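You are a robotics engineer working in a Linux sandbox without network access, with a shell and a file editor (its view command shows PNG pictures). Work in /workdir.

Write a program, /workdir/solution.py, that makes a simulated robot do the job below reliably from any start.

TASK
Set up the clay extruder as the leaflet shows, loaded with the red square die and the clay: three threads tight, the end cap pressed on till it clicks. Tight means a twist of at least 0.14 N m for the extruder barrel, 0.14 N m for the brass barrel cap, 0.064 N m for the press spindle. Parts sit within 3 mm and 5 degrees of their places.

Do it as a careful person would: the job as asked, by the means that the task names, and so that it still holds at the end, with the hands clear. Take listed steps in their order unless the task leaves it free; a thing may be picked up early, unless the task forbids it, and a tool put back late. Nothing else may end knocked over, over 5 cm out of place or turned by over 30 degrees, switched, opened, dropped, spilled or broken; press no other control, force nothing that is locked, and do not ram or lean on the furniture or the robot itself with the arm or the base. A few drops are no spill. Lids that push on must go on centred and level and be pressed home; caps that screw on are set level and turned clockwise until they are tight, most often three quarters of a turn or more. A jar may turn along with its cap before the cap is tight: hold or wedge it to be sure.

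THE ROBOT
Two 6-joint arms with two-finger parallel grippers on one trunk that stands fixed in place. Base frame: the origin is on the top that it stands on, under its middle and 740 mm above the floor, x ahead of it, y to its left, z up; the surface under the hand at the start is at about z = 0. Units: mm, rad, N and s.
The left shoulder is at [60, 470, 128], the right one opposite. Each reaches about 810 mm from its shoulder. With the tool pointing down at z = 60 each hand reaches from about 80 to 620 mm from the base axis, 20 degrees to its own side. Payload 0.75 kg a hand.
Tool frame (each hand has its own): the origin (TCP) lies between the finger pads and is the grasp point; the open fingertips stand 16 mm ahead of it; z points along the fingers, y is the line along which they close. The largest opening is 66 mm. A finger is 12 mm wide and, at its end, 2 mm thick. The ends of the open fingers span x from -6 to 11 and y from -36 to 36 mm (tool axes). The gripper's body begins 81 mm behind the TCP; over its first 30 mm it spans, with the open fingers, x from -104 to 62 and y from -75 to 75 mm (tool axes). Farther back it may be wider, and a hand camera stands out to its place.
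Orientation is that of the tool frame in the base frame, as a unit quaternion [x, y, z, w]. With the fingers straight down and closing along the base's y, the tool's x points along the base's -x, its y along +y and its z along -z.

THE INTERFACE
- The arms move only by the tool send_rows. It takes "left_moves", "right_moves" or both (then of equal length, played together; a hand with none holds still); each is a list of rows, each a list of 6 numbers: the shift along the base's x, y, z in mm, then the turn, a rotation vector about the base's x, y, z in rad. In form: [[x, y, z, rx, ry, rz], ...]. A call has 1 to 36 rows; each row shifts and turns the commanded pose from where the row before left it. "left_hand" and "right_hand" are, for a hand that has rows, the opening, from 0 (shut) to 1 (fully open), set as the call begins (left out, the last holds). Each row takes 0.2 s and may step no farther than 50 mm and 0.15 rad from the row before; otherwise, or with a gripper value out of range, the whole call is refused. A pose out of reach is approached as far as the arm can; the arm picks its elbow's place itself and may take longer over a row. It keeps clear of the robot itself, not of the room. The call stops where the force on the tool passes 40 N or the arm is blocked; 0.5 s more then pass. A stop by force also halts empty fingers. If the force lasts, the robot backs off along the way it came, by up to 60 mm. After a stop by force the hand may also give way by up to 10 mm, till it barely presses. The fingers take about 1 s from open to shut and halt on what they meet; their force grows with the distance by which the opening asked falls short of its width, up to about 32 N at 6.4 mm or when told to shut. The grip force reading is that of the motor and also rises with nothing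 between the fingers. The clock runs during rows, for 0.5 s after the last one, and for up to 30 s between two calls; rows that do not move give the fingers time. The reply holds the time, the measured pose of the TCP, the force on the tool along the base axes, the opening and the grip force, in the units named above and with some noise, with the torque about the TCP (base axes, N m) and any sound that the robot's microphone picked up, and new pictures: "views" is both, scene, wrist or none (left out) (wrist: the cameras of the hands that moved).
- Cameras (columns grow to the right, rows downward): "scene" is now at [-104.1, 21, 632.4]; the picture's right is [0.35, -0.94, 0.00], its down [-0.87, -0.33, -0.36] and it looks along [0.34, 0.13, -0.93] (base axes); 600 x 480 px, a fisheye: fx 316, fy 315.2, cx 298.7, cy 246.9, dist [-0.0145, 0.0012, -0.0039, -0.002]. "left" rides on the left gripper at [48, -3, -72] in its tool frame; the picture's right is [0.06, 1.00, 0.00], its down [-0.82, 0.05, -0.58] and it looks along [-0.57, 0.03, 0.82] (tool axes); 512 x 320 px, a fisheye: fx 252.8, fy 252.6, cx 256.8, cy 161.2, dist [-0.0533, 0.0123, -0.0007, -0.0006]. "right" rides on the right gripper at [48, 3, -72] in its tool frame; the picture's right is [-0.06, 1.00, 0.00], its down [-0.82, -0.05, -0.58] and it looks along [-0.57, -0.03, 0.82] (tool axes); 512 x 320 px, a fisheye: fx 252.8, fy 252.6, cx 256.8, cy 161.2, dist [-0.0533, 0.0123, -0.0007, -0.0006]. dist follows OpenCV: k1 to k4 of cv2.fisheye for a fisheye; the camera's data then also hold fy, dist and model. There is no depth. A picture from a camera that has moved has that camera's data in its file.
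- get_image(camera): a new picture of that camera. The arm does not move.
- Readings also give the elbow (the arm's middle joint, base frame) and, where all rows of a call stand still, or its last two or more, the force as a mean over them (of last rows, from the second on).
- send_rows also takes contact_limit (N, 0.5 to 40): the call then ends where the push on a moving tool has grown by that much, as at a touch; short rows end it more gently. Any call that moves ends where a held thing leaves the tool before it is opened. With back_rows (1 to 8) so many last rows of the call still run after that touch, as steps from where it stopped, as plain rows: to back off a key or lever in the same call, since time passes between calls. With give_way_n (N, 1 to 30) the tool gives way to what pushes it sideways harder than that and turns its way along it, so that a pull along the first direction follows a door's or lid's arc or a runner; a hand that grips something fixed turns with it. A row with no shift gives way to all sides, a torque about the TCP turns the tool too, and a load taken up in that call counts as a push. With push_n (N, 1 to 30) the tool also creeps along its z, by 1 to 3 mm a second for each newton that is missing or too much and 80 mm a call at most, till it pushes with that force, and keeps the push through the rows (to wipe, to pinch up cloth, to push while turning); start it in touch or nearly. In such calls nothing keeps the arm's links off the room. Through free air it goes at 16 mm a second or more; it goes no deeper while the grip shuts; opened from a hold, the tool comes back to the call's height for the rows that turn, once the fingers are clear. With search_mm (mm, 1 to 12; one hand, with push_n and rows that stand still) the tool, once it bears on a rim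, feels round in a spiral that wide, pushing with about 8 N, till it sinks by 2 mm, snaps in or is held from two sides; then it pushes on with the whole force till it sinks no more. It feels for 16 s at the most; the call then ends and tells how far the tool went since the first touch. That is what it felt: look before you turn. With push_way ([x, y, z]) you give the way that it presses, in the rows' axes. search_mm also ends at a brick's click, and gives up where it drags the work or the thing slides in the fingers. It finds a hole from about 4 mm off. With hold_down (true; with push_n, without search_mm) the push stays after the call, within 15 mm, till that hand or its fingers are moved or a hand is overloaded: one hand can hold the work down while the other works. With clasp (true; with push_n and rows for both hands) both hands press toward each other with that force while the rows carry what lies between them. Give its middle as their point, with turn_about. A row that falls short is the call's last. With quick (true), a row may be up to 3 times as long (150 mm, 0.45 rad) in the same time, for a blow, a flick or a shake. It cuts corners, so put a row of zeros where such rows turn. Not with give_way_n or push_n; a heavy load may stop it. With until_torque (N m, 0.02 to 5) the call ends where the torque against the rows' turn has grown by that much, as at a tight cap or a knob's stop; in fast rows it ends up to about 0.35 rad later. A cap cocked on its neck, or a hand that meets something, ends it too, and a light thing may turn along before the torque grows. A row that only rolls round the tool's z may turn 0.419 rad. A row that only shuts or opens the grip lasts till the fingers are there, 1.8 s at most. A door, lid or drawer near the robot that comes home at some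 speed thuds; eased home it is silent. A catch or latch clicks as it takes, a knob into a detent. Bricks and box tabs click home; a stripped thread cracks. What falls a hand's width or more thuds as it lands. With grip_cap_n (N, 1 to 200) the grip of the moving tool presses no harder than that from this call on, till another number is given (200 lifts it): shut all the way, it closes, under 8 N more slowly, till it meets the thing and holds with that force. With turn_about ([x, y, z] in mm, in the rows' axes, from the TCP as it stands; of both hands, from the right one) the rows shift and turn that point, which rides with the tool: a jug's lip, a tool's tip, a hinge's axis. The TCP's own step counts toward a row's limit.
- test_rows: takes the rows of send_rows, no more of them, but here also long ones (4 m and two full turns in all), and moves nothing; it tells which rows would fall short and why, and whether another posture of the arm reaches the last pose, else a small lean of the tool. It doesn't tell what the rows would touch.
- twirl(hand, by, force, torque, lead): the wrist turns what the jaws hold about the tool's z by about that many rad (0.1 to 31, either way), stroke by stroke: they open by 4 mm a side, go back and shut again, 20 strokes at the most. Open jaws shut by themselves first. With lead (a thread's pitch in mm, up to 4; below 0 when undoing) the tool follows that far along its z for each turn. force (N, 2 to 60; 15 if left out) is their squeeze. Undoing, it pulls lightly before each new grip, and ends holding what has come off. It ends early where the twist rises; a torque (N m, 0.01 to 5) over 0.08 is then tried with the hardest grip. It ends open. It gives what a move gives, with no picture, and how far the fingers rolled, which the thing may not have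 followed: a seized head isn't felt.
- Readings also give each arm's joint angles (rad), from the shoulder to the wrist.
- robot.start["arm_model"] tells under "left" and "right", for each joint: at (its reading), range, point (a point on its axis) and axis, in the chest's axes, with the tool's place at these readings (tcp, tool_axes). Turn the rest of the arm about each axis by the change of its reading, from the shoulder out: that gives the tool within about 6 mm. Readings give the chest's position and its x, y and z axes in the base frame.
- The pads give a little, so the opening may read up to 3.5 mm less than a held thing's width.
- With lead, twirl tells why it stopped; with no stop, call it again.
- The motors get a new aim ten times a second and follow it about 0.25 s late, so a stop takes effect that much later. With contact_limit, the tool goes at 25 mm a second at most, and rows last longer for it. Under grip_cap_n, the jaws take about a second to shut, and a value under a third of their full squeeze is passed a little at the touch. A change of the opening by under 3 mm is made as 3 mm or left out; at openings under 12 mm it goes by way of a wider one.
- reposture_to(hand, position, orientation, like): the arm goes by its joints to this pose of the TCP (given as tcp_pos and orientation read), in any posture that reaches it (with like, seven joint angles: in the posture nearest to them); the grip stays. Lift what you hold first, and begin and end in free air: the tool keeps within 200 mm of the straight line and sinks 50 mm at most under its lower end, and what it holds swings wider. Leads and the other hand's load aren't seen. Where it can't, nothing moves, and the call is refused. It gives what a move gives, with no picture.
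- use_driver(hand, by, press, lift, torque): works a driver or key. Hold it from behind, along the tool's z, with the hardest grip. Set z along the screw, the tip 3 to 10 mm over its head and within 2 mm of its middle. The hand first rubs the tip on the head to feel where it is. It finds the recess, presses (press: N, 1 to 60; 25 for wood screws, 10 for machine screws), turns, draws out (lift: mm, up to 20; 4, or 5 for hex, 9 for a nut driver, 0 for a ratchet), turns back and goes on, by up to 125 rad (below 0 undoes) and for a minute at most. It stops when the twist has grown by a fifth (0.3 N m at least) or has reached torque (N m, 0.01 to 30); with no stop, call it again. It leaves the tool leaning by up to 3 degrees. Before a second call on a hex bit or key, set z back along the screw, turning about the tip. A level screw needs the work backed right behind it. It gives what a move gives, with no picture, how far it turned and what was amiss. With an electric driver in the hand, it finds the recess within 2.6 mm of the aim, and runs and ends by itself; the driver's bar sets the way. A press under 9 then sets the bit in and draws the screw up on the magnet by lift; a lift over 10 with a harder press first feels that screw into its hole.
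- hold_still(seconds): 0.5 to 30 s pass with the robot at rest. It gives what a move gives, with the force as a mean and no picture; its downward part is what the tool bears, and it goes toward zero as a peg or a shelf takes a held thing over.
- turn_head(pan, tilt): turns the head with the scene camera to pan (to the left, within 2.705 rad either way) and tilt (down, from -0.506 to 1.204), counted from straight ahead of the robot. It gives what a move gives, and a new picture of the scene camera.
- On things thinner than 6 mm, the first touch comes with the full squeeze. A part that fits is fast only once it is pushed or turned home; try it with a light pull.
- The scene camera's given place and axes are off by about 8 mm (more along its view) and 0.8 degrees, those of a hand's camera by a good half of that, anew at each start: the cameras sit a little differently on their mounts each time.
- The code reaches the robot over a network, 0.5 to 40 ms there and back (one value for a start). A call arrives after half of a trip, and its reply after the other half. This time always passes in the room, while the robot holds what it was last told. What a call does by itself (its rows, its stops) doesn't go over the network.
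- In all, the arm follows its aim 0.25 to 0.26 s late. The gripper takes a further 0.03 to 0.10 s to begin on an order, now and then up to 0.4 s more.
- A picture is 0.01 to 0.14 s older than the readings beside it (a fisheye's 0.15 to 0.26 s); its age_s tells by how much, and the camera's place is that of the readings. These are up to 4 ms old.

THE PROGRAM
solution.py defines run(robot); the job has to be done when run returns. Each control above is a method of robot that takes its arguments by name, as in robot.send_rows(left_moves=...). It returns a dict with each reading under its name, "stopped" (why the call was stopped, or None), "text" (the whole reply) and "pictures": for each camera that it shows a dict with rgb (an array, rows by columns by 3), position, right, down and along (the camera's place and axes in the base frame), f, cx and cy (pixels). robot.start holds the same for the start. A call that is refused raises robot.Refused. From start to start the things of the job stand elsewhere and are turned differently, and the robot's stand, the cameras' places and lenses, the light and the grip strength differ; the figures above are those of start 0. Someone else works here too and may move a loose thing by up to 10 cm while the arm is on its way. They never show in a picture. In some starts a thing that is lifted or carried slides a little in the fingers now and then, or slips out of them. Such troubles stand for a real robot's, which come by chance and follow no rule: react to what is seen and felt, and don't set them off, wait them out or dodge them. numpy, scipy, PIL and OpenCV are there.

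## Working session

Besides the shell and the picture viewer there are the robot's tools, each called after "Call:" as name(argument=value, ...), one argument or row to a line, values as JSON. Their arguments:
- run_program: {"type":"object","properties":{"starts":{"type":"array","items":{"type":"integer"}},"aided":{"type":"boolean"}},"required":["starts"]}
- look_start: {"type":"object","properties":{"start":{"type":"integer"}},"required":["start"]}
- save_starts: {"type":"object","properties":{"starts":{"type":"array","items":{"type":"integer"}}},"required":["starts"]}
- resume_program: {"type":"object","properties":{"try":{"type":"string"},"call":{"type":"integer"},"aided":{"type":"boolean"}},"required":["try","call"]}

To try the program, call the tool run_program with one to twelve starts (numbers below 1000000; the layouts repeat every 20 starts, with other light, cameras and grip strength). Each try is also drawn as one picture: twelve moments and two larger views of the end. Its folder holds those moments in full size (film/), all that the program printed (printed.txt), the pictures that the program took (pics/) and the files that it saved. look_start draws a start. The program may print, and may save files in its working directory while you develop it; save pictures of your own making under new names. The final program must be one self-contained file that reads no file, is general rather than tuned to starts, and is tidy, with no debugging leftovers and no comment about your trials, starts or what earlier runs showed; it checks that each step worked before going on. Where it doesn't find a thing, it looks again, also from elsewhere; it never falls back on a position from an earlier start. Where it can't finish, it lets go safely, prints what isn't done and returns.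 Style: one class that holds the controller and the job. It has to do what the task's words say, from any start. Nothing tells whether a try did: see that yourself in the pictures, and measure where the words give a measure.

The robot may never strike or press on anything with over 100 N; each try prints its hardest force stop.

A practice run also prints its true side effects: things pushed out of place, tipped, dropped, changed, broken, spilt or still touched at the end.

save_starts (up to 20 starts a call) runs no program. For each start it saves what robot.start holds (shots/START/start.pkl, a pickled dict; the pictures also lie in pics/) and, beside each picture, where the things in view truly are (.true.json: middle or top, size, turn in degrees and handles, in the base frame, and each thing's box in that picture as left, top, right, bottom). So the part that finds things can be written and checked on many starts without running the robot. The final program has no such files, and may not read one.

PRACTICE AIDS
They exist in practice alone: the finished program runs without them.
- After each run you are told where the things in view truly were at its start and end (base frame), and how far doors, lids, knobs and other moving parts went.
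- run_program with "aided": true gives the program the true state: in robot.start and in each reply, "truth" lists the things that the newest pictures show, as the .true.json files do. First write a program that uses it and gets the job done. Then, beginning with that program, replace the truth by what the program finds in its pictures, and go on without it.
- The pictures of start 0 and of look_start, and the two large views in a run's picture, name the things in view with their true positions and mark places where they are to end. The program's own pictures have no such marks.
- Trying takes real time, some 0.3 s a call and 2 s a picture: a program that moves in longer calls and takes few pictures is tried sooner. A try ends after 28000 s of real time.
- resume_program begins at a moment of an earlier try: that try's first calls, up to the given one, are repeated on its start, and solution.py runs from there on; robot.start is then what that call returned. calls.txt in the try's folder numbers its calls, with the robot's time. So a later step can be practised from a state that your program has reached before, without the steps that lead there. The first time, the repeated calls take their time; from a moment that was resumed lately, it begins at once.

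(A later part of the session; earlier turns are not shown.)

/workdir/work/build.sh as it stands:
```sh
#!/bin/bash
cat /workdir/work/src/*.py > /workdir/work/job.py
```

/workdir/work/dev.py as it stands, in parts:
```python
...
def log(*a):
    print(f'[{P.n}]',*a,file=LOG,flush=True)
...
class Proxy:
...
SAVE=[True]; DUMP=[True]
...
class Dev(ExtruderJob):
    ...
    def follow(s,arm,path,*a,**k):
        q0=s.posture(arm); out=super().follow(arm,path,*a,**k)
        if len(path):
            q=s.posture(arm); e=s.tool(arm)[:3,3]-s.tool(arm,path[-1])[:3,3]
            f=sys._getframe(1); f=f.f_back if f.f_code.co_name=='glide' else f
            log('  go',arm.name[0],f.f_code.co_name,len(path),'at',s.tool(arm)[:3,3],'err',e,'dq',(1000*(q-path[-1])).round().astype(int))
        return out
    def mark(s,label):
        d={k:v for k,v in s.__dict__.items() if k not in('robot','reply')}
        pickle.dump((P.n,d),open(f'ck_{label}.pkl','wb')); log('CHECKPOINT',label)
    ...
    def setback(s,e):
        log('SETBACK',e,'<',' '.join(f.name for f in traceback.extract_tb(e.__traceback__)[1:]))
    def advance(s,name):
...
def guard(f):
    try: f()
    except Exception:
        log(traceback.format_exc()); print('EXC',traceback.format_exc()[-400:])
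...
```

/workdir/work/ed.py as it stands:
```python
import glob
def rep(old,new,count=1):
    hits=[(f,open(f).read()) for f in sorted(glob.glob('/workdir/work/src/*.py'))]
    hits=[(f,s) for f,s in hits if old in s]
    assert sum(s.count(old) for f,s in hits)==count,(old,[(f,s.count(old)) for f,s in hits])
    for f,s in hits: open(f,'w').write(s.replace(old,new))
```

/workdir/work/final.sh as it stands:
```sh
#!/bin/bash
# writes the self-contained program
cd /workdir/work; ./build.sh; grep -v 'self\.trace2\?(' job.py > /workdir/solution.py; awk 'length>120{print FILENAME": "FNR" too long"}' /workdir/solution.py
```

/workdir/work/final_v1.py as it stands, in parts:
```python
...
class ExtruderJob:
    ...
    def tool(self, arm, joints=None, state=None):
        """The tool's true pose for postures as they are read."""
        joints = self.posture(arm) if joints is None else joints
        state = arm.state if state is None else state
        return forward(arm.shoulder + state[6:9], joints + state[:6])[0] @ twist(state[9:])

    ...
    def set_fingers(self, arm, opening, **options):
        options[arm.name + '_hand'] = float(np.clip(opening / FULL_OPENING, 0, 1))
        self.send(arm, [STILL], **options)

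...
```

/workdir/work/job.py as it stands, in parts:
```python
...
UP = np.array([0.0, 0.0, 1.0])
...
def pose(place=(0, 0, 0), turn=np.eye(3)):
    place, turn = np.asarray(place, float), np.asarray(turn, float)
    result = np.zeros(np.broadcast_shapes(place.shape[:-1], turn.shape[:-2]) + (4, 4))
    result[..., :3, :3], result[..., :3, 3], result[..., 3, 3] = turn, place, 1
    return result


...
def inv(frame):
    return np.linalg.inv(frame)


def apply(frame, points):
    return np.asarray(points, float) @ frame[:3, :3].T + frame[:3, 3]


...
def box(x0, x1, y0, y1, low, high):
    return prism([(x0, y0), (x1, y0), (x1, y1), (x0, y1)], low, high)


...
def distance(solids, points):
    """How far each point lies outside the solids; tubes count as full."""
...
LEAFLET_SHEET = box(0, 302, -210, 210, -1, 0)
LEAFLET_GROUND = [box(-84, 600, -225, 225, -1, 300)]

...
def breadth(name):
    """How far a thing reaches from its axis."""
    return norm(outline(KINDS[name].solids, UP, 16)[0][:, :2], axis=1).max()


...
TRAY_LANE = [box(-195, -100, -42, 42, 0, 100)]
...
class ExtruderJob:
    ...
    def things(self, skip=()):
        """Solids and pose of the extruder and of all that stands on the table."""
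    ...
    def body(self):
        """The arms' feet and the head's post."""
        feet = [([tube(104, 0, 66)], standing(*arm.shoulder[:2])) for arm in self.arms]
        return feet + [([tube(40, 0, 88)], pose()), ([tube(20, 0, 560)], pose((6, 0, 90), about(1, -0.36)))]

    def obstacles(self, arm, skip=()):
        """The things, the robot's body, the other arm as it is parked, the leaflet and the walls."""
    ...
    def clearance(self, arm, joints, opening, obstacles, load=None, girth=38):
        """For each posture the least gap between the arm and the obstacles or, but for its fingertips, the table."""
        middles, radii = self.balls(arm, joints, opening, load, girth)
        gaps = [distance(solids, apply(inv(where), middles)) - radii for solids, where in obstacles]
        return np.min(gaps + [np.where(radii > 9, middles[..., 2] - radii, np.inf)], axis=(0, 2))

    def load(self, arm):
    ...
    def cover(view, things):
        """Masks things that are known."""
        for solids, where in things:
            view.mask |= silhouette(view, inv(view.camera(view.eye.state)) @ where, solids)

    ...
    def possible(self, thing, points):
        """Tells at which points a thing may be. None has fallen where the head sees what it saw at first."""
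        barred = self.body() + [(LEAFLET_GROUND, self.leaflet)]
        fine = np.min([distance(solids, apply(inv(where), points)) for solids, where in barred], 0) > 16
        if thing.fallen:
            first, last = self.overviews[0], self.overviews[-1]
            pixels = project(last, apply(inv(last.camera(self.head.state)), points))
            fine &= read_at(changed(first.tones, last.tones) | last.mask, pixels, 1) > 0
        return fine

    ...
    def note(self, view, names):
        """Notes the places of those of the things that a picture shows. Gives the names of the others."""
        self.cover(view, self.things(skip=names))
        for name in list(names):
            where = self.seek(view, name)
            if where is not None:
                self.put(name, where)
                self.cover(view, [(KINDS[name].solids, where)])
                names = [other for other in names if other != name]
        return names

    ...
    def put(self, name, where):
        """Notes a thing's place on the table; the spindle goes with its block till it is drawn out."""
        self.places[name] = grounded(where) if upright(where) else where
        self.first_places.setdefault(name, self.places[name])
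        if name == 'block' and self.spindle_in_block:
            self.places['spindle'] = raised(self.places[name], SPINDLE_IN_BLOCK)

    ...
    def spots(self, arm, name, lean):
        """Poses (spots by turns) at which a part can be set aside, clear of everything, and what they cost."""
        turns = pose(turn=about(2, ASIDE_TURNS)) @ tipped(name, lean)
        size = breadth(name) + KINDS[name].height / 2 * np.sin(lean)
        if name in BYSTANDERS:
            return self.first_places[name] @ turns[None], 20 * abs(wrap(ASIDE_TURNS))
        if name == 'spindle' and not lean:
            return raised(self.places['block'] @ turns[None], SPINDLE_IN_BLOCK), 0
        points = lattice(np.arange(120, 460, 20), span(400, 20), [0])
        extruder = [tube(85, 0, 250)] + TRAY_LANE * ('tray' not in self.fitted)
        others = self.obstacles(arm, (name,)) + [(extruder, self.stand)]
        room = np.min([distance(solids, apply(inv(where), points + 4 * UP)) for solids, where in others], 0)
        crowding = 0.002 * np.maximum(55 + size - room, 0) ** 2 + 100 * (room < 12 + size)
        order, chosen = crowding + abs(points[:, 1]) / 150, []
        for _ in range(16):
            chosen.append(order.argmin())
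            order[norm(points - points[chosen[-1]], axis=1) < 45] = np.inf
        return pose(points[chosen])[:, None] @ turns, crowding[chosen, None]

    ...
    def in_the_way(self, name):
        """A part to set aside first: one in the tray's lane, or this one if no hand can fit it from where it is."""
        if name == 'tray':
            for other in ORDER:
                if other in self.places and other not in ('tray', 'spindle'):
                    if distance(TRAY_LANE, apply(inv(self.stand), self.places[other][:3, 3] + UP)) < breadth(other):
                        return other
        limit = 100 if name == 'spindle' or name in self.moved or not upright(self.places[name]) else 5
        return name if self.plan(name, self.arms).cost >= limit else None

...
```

View /workdir/work/a.png

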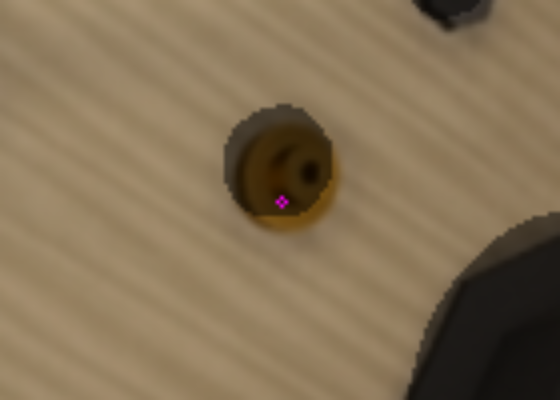

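```bash
cd /workdir/work; cat > e10.py <<'E'
from ed import rep
s=open('src/10_shapes.py').read().rstrip('\n')
s+='''


def room(things, points):
    """How far each point lies from the nearest of some things, which are pairs of solids and their pose."""
    return np.min([distance(solids, apply(inv(where), points)) for solids, where in things], 0)


'''
open('src/10_shapes.py','w').write(s)
rep('''        gaps = [distance(solids, apply(inv(where), middles)) - radii for solids, where in obstacles]
        return np.min(gaps + [np.where(radii > 9, middles[..., 2] - radii, np.inf)], axis=(0, 2))
''','''        return (np.minimum(room(obstacles, middles), np.where(radii > 9, middles[..., 2], np.inf)) - radii).min(1)
''')
rep('''        others = self.obstacles(arm, (name,)) + [(extruder, self.stand)]
        room = np.min([distance(solids, apply(inv(where), points + 4 * UP)) for solids, where in others], 0)
        crowding = 0.002 * np.maximum(55 + size - room, 0) ** 2 + 100 * (room < 12 + size)
''','''        spare = room(self.obstacles(arm, (name,)) + [(extruder, self.stand)], points + 4 * UP) - size
        crowding = 0.002 * np.maximum(55 - spare, 0) ** 2 + 100 * (spare < 12)
''')
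rep('''        barred = self.body() + [(LEAFLET_GROUND, self.leaflet)]
        fine = np.min([distance(solids, apply(inv(where), points)) for solids, where in barred], 0) > 16
''','''        fine = room(self.body() + [(LEAFLET_GROUND, self.leaflet)], points) > (16 if thing.fallen else 4)
''')
rep("LEAFLET_GROUND = [box(-84,","LEAFLET_GROUND = [box(-95,")
rep('''            if where is not None:
                self.put(name, where)
                self.cover(''','''            if where is not None and room(self.things(skip=[*names, 'spindle']), where[:3, 3] + 4 * UP) > 0:
                self.put(name, where)
                self.cover(''')
rep('''                    if distance(TRAY_LANE, apply(inv(self.stand), self.places[other][:3, 3] + UP)) < breadth(other):''',
'''                    if room([(TRAY_LANE, self.stand)], self.places[other][:3, 3] + UP) < breadth(other):''')
E
python3 e10.py; ./build.sh; grep -n "room" job.py | cut -c1-140; export OMP_NUM_THREADS=1 OPENBLAS_NUM_THREADS=1; (python3 t_survey.py 0 > r0.txt 2>&1 &); python3 t_survey.py 1 > r1.txt 2>&1; sleep 8; cat r0.txt r1.txt | grep -v "missing \[\] bad {}" | cut -c1-200; cat r0.txt r1.txt | wc -l
```

```text
235:def room(things, points):
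409:def headroom(name):
864:        return (np.minimum(room(obstacles, middles), np.where(radii > 9, middles[..., 2], np.inf)) - radii).min(1)
1182:        fine = room(self.body() + [(LEAFLET_GROUND, self.leaflet)], points) > (16 if thing.fallen else 4)
1210:            if where is not None and room(self.things(skip=[*names, 'spindle']), where[:3, 3] + 4 * UP) > 0:
1313:        joints = np.array([self.postures(arm, raised(tools, share * (headroom(name) + 15))) for share in (0, 0.5, 1)])
1345:        """What it costs to fit a part that is gripped from each azimuth; a thread needs room to turn."""
1360:        spare = room(self.obstacles(arm, (name,)) + [(extruder, self.stand)], points + 4 * UP) - size
1397:            lean, width, over = None, STEPS[name].width, headroom(name)
1564:        self.rise(arm, headroom(name) + 15)
1819:                    if room([(TRAY_LANE, self.stand)], self.places[other][:3, 3] + UP) < breadth(other):
32 6s pans 3 missing ['triangle die'] bad {} max 5 leaf [ 6.1 -3.6]
13 8s pans 1 missing [] bad {'clay': array([412.6, 468.8])} max 6 leaf [-5.8 -5.2]
31 6s pans 3 missing ['triangle die'] bad {} max 3 leaf [1.6 1.2]
18
```

```bash
cd /workdir/work; cat > e11.py <<'E'
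from ed import rep
rep("except (RuntimeError, self.robot.Refused) as setback:","except self.setbacks as setback:",2)
rep('''        self.reply = robot.start
''','''        self.reply = robot.start
        self.setbacks = (RuntimeError, ValueError, LookupError, robot.Refused)
''')
E
python3 e11.py; cat >> dev.py <<'E'
class DropJob(Dev):
    """dev test: the whole job, letting each part fall once early in its carry"""
    def glide(s,arm,path,ease=1):
        if arm.held in s.todo and arm.lean is None and sys._getframe(1).f_code.co_name=='travel' and len(path)>5:
            s.todo.remove(arm.held); k=min(int(s.rng.integers(3,11)),len(path)-3)
            s.follow(arm,path[:k]); log('DROP',arm.held,'at',(s.tool(arm)@arm.grip)[:3,3])
            s.follow(arm,path[k:k+2],**{arm.name+'_hand':1.0}); s.reply=s.robot.hold_still(seconds=2); s.set_fingers(arm,0)
            raise RuntimeError('dropped on purpose')
        return super().glide(arm,path,ease)
    def go(s,names):
        s.rng=np.random.default_rng(int(abs(s.reply['left_tcp_pos'][0]*1000))); s.todo=set(names); s.run()
E
sed -i "s/log('SETBACK',e,'<'/log('SETBACK',type(e).__name__ if type(e) is not RuntimeError else '',e,'<'/" dev.py
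cat > dropsol.sh <<'E'
#!/bin/bash
cd /workdir/work; ./build.sh; cat > /workdir/solution.py <<F
import sys; sys.path.insert(0,'/workdir/work')
from dev import *
SAVE[0]=DUMP[0]=${2:-True}
def run(robot):
    guard(lambda: DropJob(Proxy(robot)).go($1))
F
E
./final.sh; cp ../solution.py final_v1.py; ./dropsol.sh ORDER; df -h /workdir | tail -1; du -sh ../runs
```

```text
/dev/vda        252G   24G   58G  29% /
22G	../runs
```

Call:
run_program(
  starts=[160,161,162,163,164,165,166,167],
  aided=true,
)

```text
start 160: the program ran to its end; ended at 86 s after 39 calls; force stops 0; side effects: none; picture: runs/038_start160/film.png
truly, at the start (base frame, mm): catch tray middle [354.0, 218.0, 9.0], turned -155.0 degrees; square die middle [488.0, 328.0, 9.0], turned -71.0 degrees; terracotta clay roll middle [33.0, 147.0, 25.0], turned 127.0 degrees; piston middle [124.0, 51.0, 16.0], turned -53.0 degrees; hand wheel middle [221.0, -119.0, 7.0], turned -129.0 degrees; extruder barrel middle [344.0, 399.0, 44.0], turned 6.0 degrees; brass barrel cap middle [275.0, 95.0, 18.0], turned 75.0 degrees; press spindle middle [322.0, -168.0, 51.0], turned -82.0 degrees; end cap middle [205.0, -241.0, 8.0], turned 87.0 degrees; spindle block middle [322.0, -168.0, 16.0], turned -82.0 degrees; round die middle [250.0, 180.0, 9.0], turned -90.0 degrees; triangle die middle [250.0, 320.0, 9.0], turned -90.0 degrees; leaflet middle [610.0, 28.0, 133.0], turned -93.0 degrees
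truly, at the end (base frame, mm): catch tray middle [354.0, 218.0, 9.0], turned -155.0 degrees; square die middle [488.0, 328.0, 9.0], turned -71.0 degrees; terracotta clay roll middle [33.0, 147.0, 25.0], turned 127.0 degrees; piston middle [124.0, 51.0, 16.0], turned -53.0 degrees; hand wheel middle [221.0, -119.0, 7.0], turned -129.0 degrees; extruder barrel middle [344.0, 399.0, 44.0], turned 6.0 degrees; brass barrel cap middle [275.0, 95.0, 18.0], turned 75.0 degrees; press spindle middle [322.0, -168.0, 51.0], turned -82.0 degrees; end cap middle [205.0, -241.0, 8.0], turned 87.0 degrees; spindle block middle [322.0, -168.0, 16.0], turned -82.0 degrees; triangle die middle [250.0, 320.0, 9.0], turned -90.0 degrees; round die middle [250.0, 180.0, 9.0], turned -90.0 degrees; leaflet middle [610.0, 28.0, 133.0], turned -93.0 degrees
EXC /work/dev.py", line 81, in advance
    s.mark(f'{P.n}'); log('ADVANCE',name,'t',s.reply['t']); super().advance(name)
    ~~~~~~^^^^^^^^^^
  File "/workdir/work/dev.py", line 70, in mark
    pickle.dump((P.n,d),open(f'ck_{label}.pkl','wb')); log('CHECKPOINT',label)
    ~~~~~~~~~~~^^^^^^^^^^^^^^^^^^^^^^^^^^^^^^^^^^^^^^
AttributeError: Can't get local object 'ExtruderJob.head_view.<locals>.<lambda>'

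start 161: the program ran to its end; ended at 86 s after 39 calls; force stops 0; side effects: none; picture: runs/038_start161/film.png
truly, at the start (base frame, mm): catch tray middle [144.0, 117.0, 9.0], turned 73.0 degrees; square die middle [208.0, -134.0, 9.0], turned -69.0 degrees; terracotta clay roll middle [415.0, 202.0, 25.0], turned -61.0 degrees; piston middle [442.0, 136.0, 16.0], turned 45.0 degrees; hand wheel middle [483.0, -290.0, 7.0], turned 161.0 degrees; extruder barrel middle [341.0, 272.0, 44.0], turned 76.0 degrees; brass barrel cap middle [147.0, -333.0, 18.0], turned 125.0 degrees; press spindle middle [445.0, -102.0, 51.0], turned -84.0 degrees; end cap middle [126.0, -131.0, 8.0], turned -121.0 degrees; round die middle [250.0, 180.0, 9.0], turned -90.0 degrees; spindle block middle [445.0, -102.0, 16.0], turned -84.0 degrees; leaflet middle [626.0, 91.0, 133.0], turned -91.0 degrees; triangle die middle [250.0, 320.0, 9.0], turned -90.0 degrees
truly, at the end (base frame, mm): catch tray middle [144.0, 117.0, 9.0], turned 73.0 degrees; square die middle [208.0, -134.0, 9.0], turned -69.0 degrees; terracotta clay roll middle [415.0, 202.0, 25.0], turned -61.0 degrees; piston middle [442.0, 136.0, 16.0], turned 45.0 degrees; hand wheel middle [483.0, -290.0, 7.0], turned 161.0 degrees; extruder barrel middle [341.0, 272.0, 44.0], turned 76.0 degrees; brass barrel cap middle [147.0, -333.0, 18.0], turned 125.0 degrees; press spindle middle [445.0, -102.0, 51.0], turned -84.0 degrees; end cap middle [126.0, -131.0, 8.0], turned -121.0 degrees; spindle block middle [445.0, -102.0, 16.0], turned -84.0 degrees; triangle die middle [250.0, 320.0, 9.0], turned -90.0 degrees; round die middle [250.0, 180.0, 9.0], turned -90.0 degrees; leaflet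 middle [626.0, 91.0, 133.0], turned -91.0 degrees
EXC /work/dev.py", line 81, in advance
    s.mark(f'{P.n}'); log('ADVANCE',name,'t',s.reply['t']); super().advance(name)
    ~~~~~~^^^^^^^^^^
  File "/workdir/work/dev.py", line 70, in mark
    pickle.dump((P.n,d),open(f'ck_{label}.pkl','wb')); log('CHECKPOINT',label)
    ~~~~~~~~~~~^^^^^^^^^^^^^^^^^^^^^^^^^^^^^^^^^^^^^^
AttributeError: Can't get local object 'ExtruderJob.head_view.<locals>.<lambda>'

start 162: the program ran to its end; ended at 87 s after 39 calls; force stops 0; side effects: none; picture: runs/038_start162/film.png
truly, at the start (base frame, mm): catch tray middle [206.0, -172.0, 9.0], turned -8.0 degrees; square die middle [271.0, 28.0, 9.0], turned 152.0 degrees; terracotta clay roll middle [454.0, 225.0, 25.0], turned 162.0 degrees; piston middle [68.0, -163.0, 16.0], turned -148.0 degrees; hand wheel middle [336.0, -472.0, 7.0], turned 95.0 degrees; extruder barrel middle [322.0, 112.0, 44.0], turned -39.0 degrees; brass barrel cap middle [343.0, -271.0, 18.0], turned 112.0 degrees; press spindle middle [308.0, -177.0, 51.0], turned -67.0 degrees; end cap middle [482.0, -386.0, 8.0], turned -137.0 degrees; triangle die middle [250.0, 270.0, 9.0], turned -90.0 degrees; spindle block middle [308.0, -177.0, 16.0], turned -67.0 degrees; celadon glaze jar middle [710.0, 430.0, 43.0], turned -110.0 degrees; round die middle [250.0, 130.0, 9.0], turned -90.0 degrees
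truly, at the end (base frame, mm): catch tray middle [206.0, -172.0, 9.0], turned -8.0 degrees; square die middle [271.0, 28.0, 9.0], turned 152.0 degrees; terracotta clay roll middle [454.0, 225.0, 25.0], turned 162.0 degrees; piston middle [68.0, -163.0, 16.0], turned -148.0 degrees; hand wheel middle [336.0, -472.0, 7.0], turned 95.0 degrees; extruder barrel middle [322.0, 112.0, 44.0], turned -39.0 degrees; brass barrel cap middle [343.0, -271.0, 18.0], turned 112.0 degrees; press spindle middle [308.0, -177.0, 51.0], turned -67.0 degrees; end cap middle [482.0, -386.0, 8.0], turned -137.0 degrees; spindle block middle [308.0, -177.0, 16.0], turned -67.0 degrees; round die middle [250.0, 130.0, 9.0], turned -90.0 degrees; triangle die middle [250.0, 270.0, 9.0], turned -90.0 degrees; leaflet middle [614.0, 25.0, 133.0], turned -85.0 degrees
EXC /work/dev.py", line 81, in advance
    s.mark(f'{P.n}'); log('ADVANCE',name,'t',s.reply['t']); super().advance(name)
    ~~~~~~^^^^^^^^^^
  File "/workdir/work/dev.py", line 70, in mark
    pickle.dump((P.n,d),open(f'ck_{label}.pkl','wb')); log('CHECKPOINT',label)
    ~~~~~~~~~~~^^^^^^^^^^^^^^^^^^^^^^^^^^^^^^^^^^^^^^
AttributeError: Can't get local object 'ExtruderJob.head_view.<locals>.<lambda>'

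start 163: the program ran to its end; ended at 87 s after 39 calls; force stops 0; side effects: none; picture: runs/038_start163/film.png
truly, at the start (base frame, mm): catch tray middle [188.0, 175.0, 9.0], turned 18.0 degrees; square die middle [391.0, 212.0, 9.0], turned -61.0 degrees; terracotta clay roll middle [454.0, 61.0, 25.0], turned 78.0 degrees; piston middle [169.0, -59.0, 16.0], turned 50.0 degrees; hand wheel middle [490.0, -275.0, 7.0], turned -99.0 degrees; extruder barrel middle [455.0, 408.0, 44.0], turned 38.0 degrees; brass barrel cap middle [141.0, -322.0, 18.0], turned -40.0 degrees; press spindle middle [400.0, -35.0, 51.0], turned -120.0 degrees; end cap middle [436.0, -165.0, 8.0], turned -2.0 degrees; spindle block middle [400.0, -35.0, 16.0], turned -120.0 degrees; leaflet middle [639.0, 128.0, 133.0], turned -88.0 degrees; round die middle [250.0, 280.0, 9.0], turned -90.0 degrees; triangle die middle [250.0, 420.0, 9.0], turned -90.0 degrees
truly, at the end (base frame, mm): catch tray middle [188.0, 175.0, 9.0], turned 18.0 degrees; square die middle [391.0, 212.0, 9.0], turned -61.0 degrees; terracotta clay roll middle [454.0, 61.0, 25.0], turned 78.0 degrees; piston middle [169.0, -59.0, 16.0], turned 50.0 degrees; hand wheel middle [490.0, -275.0, 7.0], turned -99.0 degrees; extruder barrel middle [455.0, 408.0, 44.0], turned 38.0 degrees; brass barrel cap middle [141.0, -322.0, 18.0], turned -40.0 degrees; press spindle middle [400.0, -35.0, 51.0], turned -120.0 degrees; end cap middle [436.0, -165.0, 8.0], turned -2.0 degrees; spindle block middle [400.0, -35.0, 16.0], turned -120.0 degrees; triangle die middle [250.0, 420.0, 9.0], turned -90.0 degrees; round die middle [250.0, 280.0, 9.0], turned -90.0 degrees; leaflet middle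 [639.0, 128.0, 133.0], turned -88.0 degrees
EXC /work/dev.py", line 81, in advance
    s.mark(f'{P.n}'); log('ADVANCE',name,'t',s.reply['t']); super().advance(name)
    ~~~~~~^^^^^^^^^^
  File "/workdir/work/dev.py", line 70, in mark
    pickle.dump((P.n,d),open(f'ck_{label}.pkl','wb')); log('CHECKPOINT',label)
    ~~~~~~~~~~~^^^^^^^^^^^^^^^^^^^^^^^^^^^^^^^^^^^^^^
AttributeError: Can't get local object 'ExtruderJob.head_view.<locals>.<lambda>'

start 164: the program ran to its end; ended at 91 s after 39 calls; force stops 0; side effects: none; picture: runs/038_start164/film.png
truly, at the start (base frame, mm): catch tray middle [285.0, 173.0, 9.0], turned 17.0 degrees; square die middle [377.0, 193.0, 9.0], turned -54.0 degrees; terracotta clay roll middle [459.0, 300.0, 25.0], turned 59.0 degrees; piston middle [407.0, 96.0, 16.0], turned 14.0 degrees; hand wheel middle [350.0, -329.0, 7.0], turned -8.0 degrees; extruder barrel middle [43.0, 106.0, 44.0], turned 166.0 degrees; brass barrel cap middle [134.0, -65.0, 18.0], turned 89.0 degrees; press spindle middle [250.0, -147.0, 51.0], turned -109.0 degrees; end cap middle [114.0, -291.0, 8.0], turned 61.0 degrees; round die middle [200.0, 180.0, 9.0], turned -90.0 degrees; spindle block middle [250.0, -147.0, 16.0], turned -109.0 degrees; leaflet middle [608.0, 5.0, 133.0], turned -88.0 degrees; triangle die middle [200.0, 320.0, 9.0], turned -90.0 degrees
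truly, at the end (base frame, mm): catch tray middle [285.0, 173.0, 9.0], turned 17.0 degrees; square die middle [377.0, 193.0, 9.0], turned -54.0 degrees; terracotta clay roll middle [459.0, 300.0, 25.0], turned 59.0 degrees; piston middle [407.0, 96.0, 16.0], turned 14.0 degrees; hand wheel middle [350.0, -329.0, 7.0], turned -8.0 degrees; extruder barrel middle [43.0, 106.0, 44.0], turned 166.0 degrees; brass barrel cap middle [134.0, -65.0, 18.0], turned 89.0 degrees; press spindle middle [250.0, -147.0, 51.0], turned -109.0 degrees; end cap middle [114.0, -291.0, 8.0], turned 61.0 degrees; spindle block middle [250.0, -147.0, 16.0], turned -109.0 degrees; triangle die middle [200.0, 320.0, 9.0], turned -90.0 degrees; round die middle [200.0, 180.0, 9.0], turned -90.0 degrees; celadon glaze jar middle [660.0, 480.0, 43.0], turned -110.0 degrees; leaflet middle [608.0, 5.0, 133.0], turned -88.0 degrees
EXC /work/dev.py", line 81, in advance
    s.mark(f'{P.n}'); log('ADVANCE',name,'t',s.reply['t']); super().advance(name)
    ~~~~~~^^^^^^^^^^
  File "/workdir/work/dev.py", line 70, in mark
    pickle.dump((P.n,d),open(f'ck_{label}.pkl','wb')); log('CHECKPOINT',label)
    ~~~~~~~~~~~^^^^^^^^^^^^^^^^^^^^^^^^^^^^^^^^^^^^^^
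AttributeError: Can't get local object 'ExtruderJob.head_view.<locals>.<lambda>'

start 165: the program ran to its end; ended at 87 s after 39 calls; force stops 0; side effects: none; picture: runs/038_start165/film.png
truly, at the start (base frame, mm): catch tray middle [397.0, 242.0, 9.0], turned -27.0 degrees; square die middle [171.0, -46.0, 9.0], turned 99.0 degrees; terracotta clay roll middle [341.0, 54.0, 25.0], turned 77.0 degrees; piston middle [233.0, -316.0, 16.0], turned 40.0 degrees; hand wheel middle [274.0, -409.0, 7.0], turned -162.0 degrees; extruder barrel middle [442.0, -84.0, 44.0], turned 119.0 degrees; brass barrel cap middle [156.0, -170.0, 18.0], turned -123.0 degrees; press spindle middle [337.0, -193.0, 51.0], turned -64.0 degrees; end cap middle [456.0, 47.0, 8.0], turned -168.0 degrees; round die middle [250.0, 130.0, 9.0], turned -90.0 degrees; spindle block middle [337.0, -193.0, 16.0], turned -64.0 degrees; leaflet middle [626.0, 39.0, 133.0], turned -99.0 degrees; triangle die middle [250.0, 270.0, 9.0], turned -90.0 degrees
truly, at the end (base frame, mm): catch tray middle [397.0, 242.0, 9.0], turned -27.0 degrees; square die middle [171.0, -46.0, 9.0], turned 99.0 degrees; terracotta clay roll middle [341.0, 54.0, 25.0], turned 77.0 degrees; piston middle [233.0, -316.0, 16.0], turned 40.0 degrees; hand wheel middle [274.0, -409.0, 7.0], turned -162.0 degrees; extruder barrel middle [442.0, -84.0, 44.0], turned 119.0 degrees; brass barrel cap middle [156.0, -170.0, 18.0], turned -123.0 degrees; press spindle middle [337.0, -193.0, 51.0], turned -64.0 degrees; end cap middle [456.0, 47.0, 8.0], turned -168.0 degrees; spindle block middle [337.0, -193.0, 16.0], turned -64.0 degrees; triangle die middle [250.0, 270.0, 9.0], turned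 -90.0 degrees; round die middle [250.0, 130.0, 9.0], turned -90.0 degrees; leaflet middle [626.0, 39.0, 133.0], turned -99.0 degrees
EXC /work/dev.py", line 81, in advance
    s.mark(f'{P.n}'); log('ADVANCE',name,'t',s.reply['t']); super().advance(name)
    ~~~~~~^^^^^^^^^^
  File "/workdir/work/dev.py", line 70, in mark
    pickle.dump((P.n,d),open(f'ck_{label}.pkl','wb')); log('CHECKPOINT',label)
    ~~~~~~~~~~~^^^^^^^^^^^^^^^^^^^^^^^^^^^^^^^^^^^^^^
AttributeError: Can't get local object 'ExtruderJob.head_view.<locals>.<lambda>'

start 166: the program ran to its end; ended at 90 s after 39 calls; force stops 0; side effects: none; picture: runs/038_start166/film.png
truly, at the start (base frame, mm): catch tray middle [339.0, 213.0, 9.0], turned 167.0 degrees; square die middle [193.0, 384.0, 9.0], turned 63.0 degrees; terracotta clay roll middle [237.0, 296.0, 25.0], turned -158.0 degrees; piston middle [95.0, -214.0, 16.0], turned -163.0 degrees; hand wheel middle [198.0, -371.0, 7.0], turned 172.0 degrees; extruder barrel middle [400.0, 18.0, 44.0], turned -86.0 degrees; brass barrel cap middle [235.0, 105.0, 18.0], turned -162.0 degrees; press spindle middle [237.0, -160.0, 51.0], turned -93.0 degrees; end cap middle [230.0, -243.0, 8.0], turned -150.0 degrees; spindle block middle [237.0, -160.0, 16.0], turned -93.0 degrees; leaflet middle [554.0, 16.0, 133.0], turned -92.0 degrees; round die middle [150.0, 180.0, 9.0], turned -90.0 degrees; triangle die middle [150.0, 320.0, 9.0], turned -90.0 degrees
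truly, at the end (base frame, mm): catch tray middle [339.0, 213.0, 9.0], turned 167.0 degrees; square die middle [193.0, 384.0, 9.0], turned 63.0 degrees; terracotta clay roll middle [237.0, 296.0, 25.0], turned -158.0 degrees; piston middle [95.0, -214.0, 16.0], turned -163.0 degrees; hand wheel middle [198.0, -371.0, 7.0], turned 172.0 degrees; extruder barrel middle [400.0, 18.0, 44.0], turned -86.0 degrees; brass barrel cap middle [235.0, 105.0, 18.0], turned -162.0 degrees; press spindle middle [237.0, -160.0, 51.0], turned -93.0 degrees; end cap middle [230.0, -243.0, 8.0], turned -150.0 degrees; spindle block middle [237.0, -160.0, 16.0], turned -93.0 degrees; round die middle [150.0, 180.0, 9.0], turned -90.0 degrees; triangle die middle [150.0, 320.0, 9.0], turned -90.0 degrees; celadon glaze jar middle [610.0, 480.0, 43.0], turned -110.0 degrees; leaflet middle [554.0, 16.0, 133.0], turned -92.0 degrees
EXC /work/dev.py", line 81, in advance
    s.mark(f'{P.n}'); log('ADVANCE',name,'t',s.reply['t']); super().advance(name)
    ~~~~~~^^^^^^^^^^
  File "/workdir/work/dev.py", line 70, in mark
    pickle.dump((P.n,d),open(f'ck_{label}.pkl','wb')); log('CHECKPOINT',label)
    ~~~~~~~~~~~^^^^^^^^^^^^^^^^^^^^^^^^^^^^^^^^^^^^^^
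AttributeError: Can't get local object 'ExtruderJob.head_view.<locals>.<lambda>'

start 167: the program ran to its end; ended at 82 s after 39 calls; force stops 0; side effects: none; picture: runs/038_start167/film.png
truly, at the start (base frame, mm): catch tray middle [174.0, 62.0, 9.0], turned -178.0 degrees; square die middle [403.0, 356.0, 9.0], turned 36.0 degrees; terracotta clay roll middle [397.0, 125.0, 25.0], turned -157.0 degrees; piston middle [186.0, -129.0, 16.0], turned -165.0 degrees; hand wheel middle [456.0, -395.0, 7.0], turned 28.0 degrees; extruder barrel middle [314.0, 100.0, 44.0], turned -104.0 degrees; brass barrel cap middle [59.0, -165.0, 18.0], turned -163.0 degrees; press spindle middle [396.0, -166.0, 51.0], turned -88.0 degrees; end cap middle [288.0, -199.0, 8.0], turned -21.0 degrees; triangle die middle [250.0, 320.0, 9.0], turned -90.0 degrees; celadon glaze jar middle [710.0, 480.0, 43.0], turned -110.0 degrees; spindle block middle [396.0, -166.0, 16.0], turned -88.0 degrees; round die middle [250.0, 180.0, 9.0], turned -90.0 degrees; leaflet middle [584.0, -104.0, 133.0], turned -86.0 degrees
truly, at the end (base frame, mm): catch tray middle [174.0, 62.0, 9.0], turned -178.0 degrees; square die middle [403.0, 356.0, 9.0], turned 36.0 degrees; terracotta clay roll middle [397.0, 125.0, 25.0], turned -157.0 degrees; piston middle [186.0, -129.0, 16.0], turned -165.0 degrees; hand wheel middle [456.0, -395.0, 7.0], turned 28.0 degrees; extruder barrel middle [314.0, 100.0, 44.0], turned -104.0 degrees; brass barrel cap middle [59.0, -165.0, 18.0], turned -163.0 degrees; press spindle middle [396.0, -166.0, 51.0], turned -88.0 degrees; end cap middle [288.0, -199.0, 8.0], turned -21.0 degrees; triangle die middle [250.0, 320.0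, 9.0], turned -90.0 degrees; spindle block middle [396.0, -166.0, 16.0], turned -88.0 degrees; round die middle [250.0, 180.0, 9.0], turned -90.0 degrees; leaflet middle [584.0, -104.0, 133.0], turned -86.0 degrees; celadon glaze jar middle [710.0, 480.0, 43.0], turned -110.0 degrees
EXC /work/dev.py", line 81, in advance
    s.mark(f'{P.n}'); log('ADVANCE',name,'t',s.reply['t']); super().advance(name)
    ~~~~~~^^^^^^^^^^
  File "/workdir/work/dev.py", line 70, in mark
    pickle.dump((P.n,d),open(f'ck_{label}.pkl','wb')); log('CHECKPOINT',label)
    ~~~~~~~~~~~^^^^^^^^^^^^^^^^^^^^^^^^^^^^^^^^^^^^^^
AttributeError: Can't get local object 'ExtruderJob.head_view.<locals>.<lambda>'
```

```bash
cd /workdir/work; sed -i "s/if k not in('robot','reply')}/if k not in('robot','reply','overviews','setbacks')}/" dev.py; cd ../runs; for r in 026 027 028 029 030 031 032 034 036 037; do find ${r}_start* -maxdepth 1 \( -name 'f0*.pkl' -o -name 'o0*.jpg' \) -delete 2>/dev/null; done; du -sh .; cd ../work; ./dropsol.sh ORDER
```

```text
8.7G	.
```

Call:
run_program(
  starts=[160,161,162,163,164,165],
  aided=true,
)

```text
start 160: the program ran to its end; ended at 1101 s after 495 calls; force stops 0; side effects: none; picture: runs/039_start160/film.png
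truly, at the start (base frame, mm): catch tray middle [354.0, 218.0, 9.0], turned -155.0 degrees; square die middle [488.0, 328.0, 9.0], turned -71.0 degrees; terracotta clay roll middle [33.0, 147.0, 25.0], turned 127.0 degrees; piston middle [124.0, 51.0, 16.0], turned -53.0 degrees; hand wheel middle [221.0, -119.0, 7.0], turned -129.0 degrees; extruder barrel middle [344.0, 399.0, 44.0], turned 6.0 degrees; brass barrel cap middle [275.0, 95.0, 18.0], turned 75.0 degrees; press spindle middle [322.0, -168.0, 51.0], turned -82.0 degrees; end cap middle [205.0, -241.0, 8.0], turned 87.0 degrees; spindle block middle [322.0, -168.0, 16.0], turned -82.0 degrees; round die middle [250.0, 180.0, 9.0], turned -90.0 degrees; triangle die middle [250.0, 320.0, 9.0], turned -90.0 degrees; leaflet middle [610.0, 28.0, 133.0], turned -93.0 degrees
truly, at the end (base frame, mm): catch tray middle [319.0, 176.0, 9.0], turned -136.0 degrees; square die middle [488.0, 328.0, 9.0], turned -71.0 degrees; terracotta clay roll middle [33.0, 147.0, 25.0], turned 127.0 degrees; piston middle [124.0, 51.0, 16.0], turned -53.0 degrees; hand wheel middle [221.0, -119.0, 7.0], turned -129.0 degrees; extruder barrel middle [344.0, 399.0, 44.0], turned 6.0 degrees; brass barrel cap middle [275.0, 95.0, 18.0], turned 75.0 degrees; press spindle middle [322.0, -168.0, 51.0], turned -82.0 degrees; end cap middle [205.0, -241.0, 8.0], turned 87.0 degrees; triangle die middle [250.0, 320.0, 9.0], turned -90.0 degrees; spindle block middle [322.0, -168.0, 16.0], turned -82.0 degrees; round die middle [250.0, 180.0, 9.0], turned -90.0 degrees
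Not done: tray, die, barrel, clay, piston, cap, spindle, wheel, end cap.

start 161: the program ran to its end; ended at 904 s after 378 calls; force stops 0; side effects: none; picture: runs/039_start161/film.png
truly, at the start (base frame, mm): catch tray middle [144.0, 117.0, 9.0], turned 73.0 degrees; square die middle [208.0, -134.0, 9.0], turned -69.0 degrees; terracotta clay roll middle [415.0, 202.0, 25.0], turned -61.0 degrees; piston middle [442.0, 136.0, 16.0], turned 45.0 degrees; hand wheel middle [483.0, -290.0, 7.0], turned 161.0 degrees; extruder barrel middle [341.0, 272.0, 44.0], turned 76.0 degrees; brass barrel cap middle [147.0, -333.0, 18.0], turned 125.0 degrees; press spindle middle [445.0, -102.0, 51.0], turned -84.0 degrees; end cap middle [126.0, -131.0, 8.0], turned -121.0 degrees; round die middle [250.0, 180.0, 9.0], turned -90.0 degrees; spindle block middle [445.0, -102.0, 16.0], turned -84.0 degrees; leaflet middle [626.0, 91.0, 133.0], turned -91.0 degrees; triangle die middle [250.0, 320.0, 9.0], turned -90.0 degrees
truly, at the end (base frame, mm): catch tray middle [320.0, -19.0, 17.0], turned 90.0 degrees; square die middle [115.0, -225.0, 9.0], turned 77.0 degrees; terracotta clay roll middle [415.0, 202.0, 25.0], turned -61.0 degrees; piston middle [442.0, 136.0, 16.0], turned 45.0 degrees; hand wheel middle [483.0, -290.0, 7.0], turned 161.0 degrees; extruder barrel middle [341.0, 272.0, 44.0], turned 76.0 degrees; brass barrel cap middle [147.0, -333.0, 18.0], turned 125.0 degrees; press spindle middle [445.0, -102.0, 51.0], turned -84.0 degrees; end cap middle [126.0, -131.0, 8.0], turned -121.0 degrees; triangle die middle [250.0, 320.0, 9.0], turned -90.0 degrees; round die middle [250.0, 180.0, 9.0], turned -90.0 degrees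; spindle block middle [445.0, -102.0, 16.0], turned -84.0 degrees
Not done: die, barrel, clay, piston, cap, spindle, wheel, end cap.

start 162: the program ran to its end; ended at 2154 s after 1133 calls; force stops 0; side effects: none; picture: runs/039_start162/film.png
truly, at the start (base frame, mm): catch tray middle [206.0, -172.0, 9.0], turned -8.0 degrees; square die middle [271.0, 28.0, 9.0], turned 152.0 degrees; terracotta clay roll middle [454.0, 225.0, 25.0], turned 162.0 degrees; piston middle [68.0, -163.0, 16.0], turned -148.0 degrees; hand wheel middle [336.0, -472.0, 7.0], turned 95.0 degrees; extruder barrel middle [322.0, 112.0, 44.0], turned -39.0 degrees; brass barrel cap middle [343.0, -271.0, 18.0], turned 112.0 degrees; press spindle middle [308.0, -177.0, 51.0], turned -67.0 degrees; end cap middle [482.0, -386.0, 8.0], turned -137.0 degrees; triangle die middle [250.0, 270.0, 9.0], turned -90.0 degrees; spindle block middle [308.0, -177.0, 16.0], turned -67.0 degrees; celadon glaze jar middle [710.0, 430.0, 43.0], turned -110.0 degrees; round die middle [250.0, 130.0, 9.0], turned -90.0 degrees
truly, at the end (base frame, mm): catch tray middle [320.0, -71.0, 17.0], turned -90.0 degrees; hand wheel middle [350.0, -70.0, 235.0], turned 115.0 degrees; extruder barrel middle [350.0, -70.0, 104.0], turned -103.0 degrees; brass barrel cap middle [350.0, -70.0, 157.0], turned -62.0 degrees; press spindle middle [350.0, -70.0, 207.0], turned 56.0 degrees; end cap middle [350.0, -70.0, 250.0], turned -127.0 degrees; triangle die middle [250.0, 270.0, 9.0], turned -90.0 degrees; spindle block middle [314.0, -181.0, 16.0], turned -68.0 degrees; round die middle [250.0, 130.0, 9.0], turned -90.0 degrees
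The extruder is set up.

start 163: the program ran to its end; ended at 2084 s after 1128 calls; force stops 0; side effects: none; picture: runs/039_start163/film.png
truly, at the start (base frame, mm): catch tray middle [188.0, 175.0, 9.0], turned 18.0 degrees; square die middle [391.0, 212.0, 9.0], turned -61.0 degrees; terracotta clay roll middle [454.0, 61.0, 25.0], turned 78.0 degrees; piston middle [169.0, -59.0, 16.0], turned 50.0 degrees; hand wheel middle [490.0, -275.0, 7.0], turned -99.0 degrees; extruder barrel middle [455.0, 408.0, 44.0], turned 38.0 degrees; brass barrel cap middle [141.0, -322.0, 18.0], turned -40.0 degrees; press spindle middle [400.0, -35.0, 51.0], turned -120.0 degrees; end cap middle [436.0, -165.0, 8.0], turned -2.0 degrees; spindle block middle [400.0, -35.0, 16.0], turned -120.0 degrees; leaflet middle [639.0, 128.0, 133.0], turned -88.0 degrees; round die middle [250.0, 280.0, 9.0], turned -90.0 degrees; triangle die middle [250.0, 420.0, 9.0], turned -90.0 degrees
truly, at the end (base frame, mm): catch tray middle [320.0, 80.0, 17.0], turned 90.0 degrees; hand wheel middle [350.0, 80.0, 235.0], turned 10.0 degrees; extruder barrel middle [350.0, 80.0, 104.0], turned 73.0 degrees; brass barrel cap middle [350.0, 80.0, 157.0], turned 75.0 degrees; press spindle middle [350.0, 80.0, 207.0], turned 11.0 degrees; end cap middle [350.0, 80.0, 250.0], turned 59.0 degrees; triangle die middle [250.0, 420.0, 9.0], turned -90.0 degrees; round die middle [250.0, 280.0, 9.0], turned -90.0 degrees; spindle block middle [397.0, -32.0, 16.0], turned -120.0 degrees
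The extruder is set up.

start 164: the program ran to its end; ended at 2331 s after 1061 calls; force stops 0; side effects: none; picture: runs/039_start164/film.png
truly, at the start (base frame, mm): catch tray middle [285.0, 173.0, 9.0], turned 17.0 degrees; square die middle [377.0, 193.0, 9.0], turned -54.0 degrees; terracotta clay roll middle [459.0, 300.0, 25.0], turned 59.0 degrees; piston middle [407.0, 96.0, 16.0], turned 14.0 degrees; hand wheel middle [350.0, -329.0, 7.0], turned -8.0 degrees; extruder barrel middle [43.0, 106.0, 44.0], turned 166.0 degrees; brass barrel cap middle [134.0, -65.0, 18.0], turned 89.0 degrees; press spindle middle [250.0, -147.0, 51.0], turned -109.0 degrees; end cap middle [114.0, -291.0, 8.0], turned 61.0 degrees; round die middle [200.0, 180.0, 9.0], turned -90.0 degrees; spindle block middle [250.0, -147.0, 16.0], turned -109.0 degrees; leaflet middle [608.0, 5.0, 133.0], turned -88.0 degrees; triangle die middle [200.0, 320.0, 9.0], turned -90.0 degrees
truly, at the end (base frame, mm): catch tray middle [270.0, -21.0, 17.0], turned 90.0 degrees; hand wheel middle [350.0, -329.0, 7.0], turned -8.0 degrees; extruder barrel middle [300.0, -20.0, 104.0], turned -140.0 degrees; brass barrel cap middle [300.0, -20.0, 157.0], turned 175.0 degrees; press spindle middle [252.0, -142.0, 41.0], turned 2.0 degrees; end cap middle [114.0, -291.0, 8.0], turned 61.0 degrees; triangle die middle [200.0, 320.0, 9.0], turned -90.0 degrees; round die middle [200.0, 180.0, 9.0], turned -90.0 degrees; spindle block middle [249.0, -149.0, 16.0], turned -109.0 degrees; celadon glaze jar middle [660.0, 480.0, 43.0], turned -110.0 degrees
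Not done: spindle, wheel, end cap.

start 165: the program ran to its end; ended at 2086 s after 1112 calls; force stops 3, the hardest at 41 N; side effects: none; picture: runs/039_start165/film.png
truly, at the start (base frame, mm): catch tray middle [397.0, 242.0, 9.0], turned -27.0 degrees; square die middle [171.0, -46.0, 9.0], turned 99.0 degrees; terracotta clay roll middle [341.0, 54.0, 25.0], turned 77.0 degrees; piston middle [233.0, -316.0, 16.0], turned 40.0 degrees; hand wheel middle [274.0, -409.0, 7.0], turned -162.0 degrees; extruder barrel middle [442.0, -84.0, 44.0], turned 119.0 degrees; brass barrel cap middle [156.0, -170.0, 18.0], turned -123.0 degrees; press spindle middle [337.0, -193.0, 51.0], turned -64.0 degrees; end cap middle [456.0, 47.0, 8.0], turned -168.0 degrees; round die middle [250.0, 130.0, 9.0], turned -90.0 degrees; spindle block middle [337.0, -193.0, 16.0], turned -64.0 degrees; leaflet middle [626.0, 39.0, 133.0], turned -99.0 degrees; triangle die middle [250.0, 270.0, 9.0], turned -90.0 degrees
truly, at the end (base frame, mm): catch tray middle [320.0, -71.0, 17.0], turned -90.0 degrees; hand wheel middle [350.0, -70.0, 235.0], turned 105.0 degrees; extruder barrel middle [350.0, -70.0, 104.0], turned -169.0 degrees; brass barrel cap middle [350.0, -70.0, 157.0], turned -39.0 degrees; press spindle middle [350.0, -70.0, 207.0], turned 108.0 degrees; end cap middle [350.0, -70.0, 250.0], turned 151.0 degrees; triangle die middle [250.0, 270.0, 9.0], turned -90.0 degrees; spindle block middle [343.0, -200.0, 16.0], turned -52.0 degrees; round die middle [237.0, 115.0, 9.0], turned -107.0 degrees; celadon glaze jar middle [710.0, 430.0, 43.0], turned -110.0 degrees
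The extruder is set up.
```

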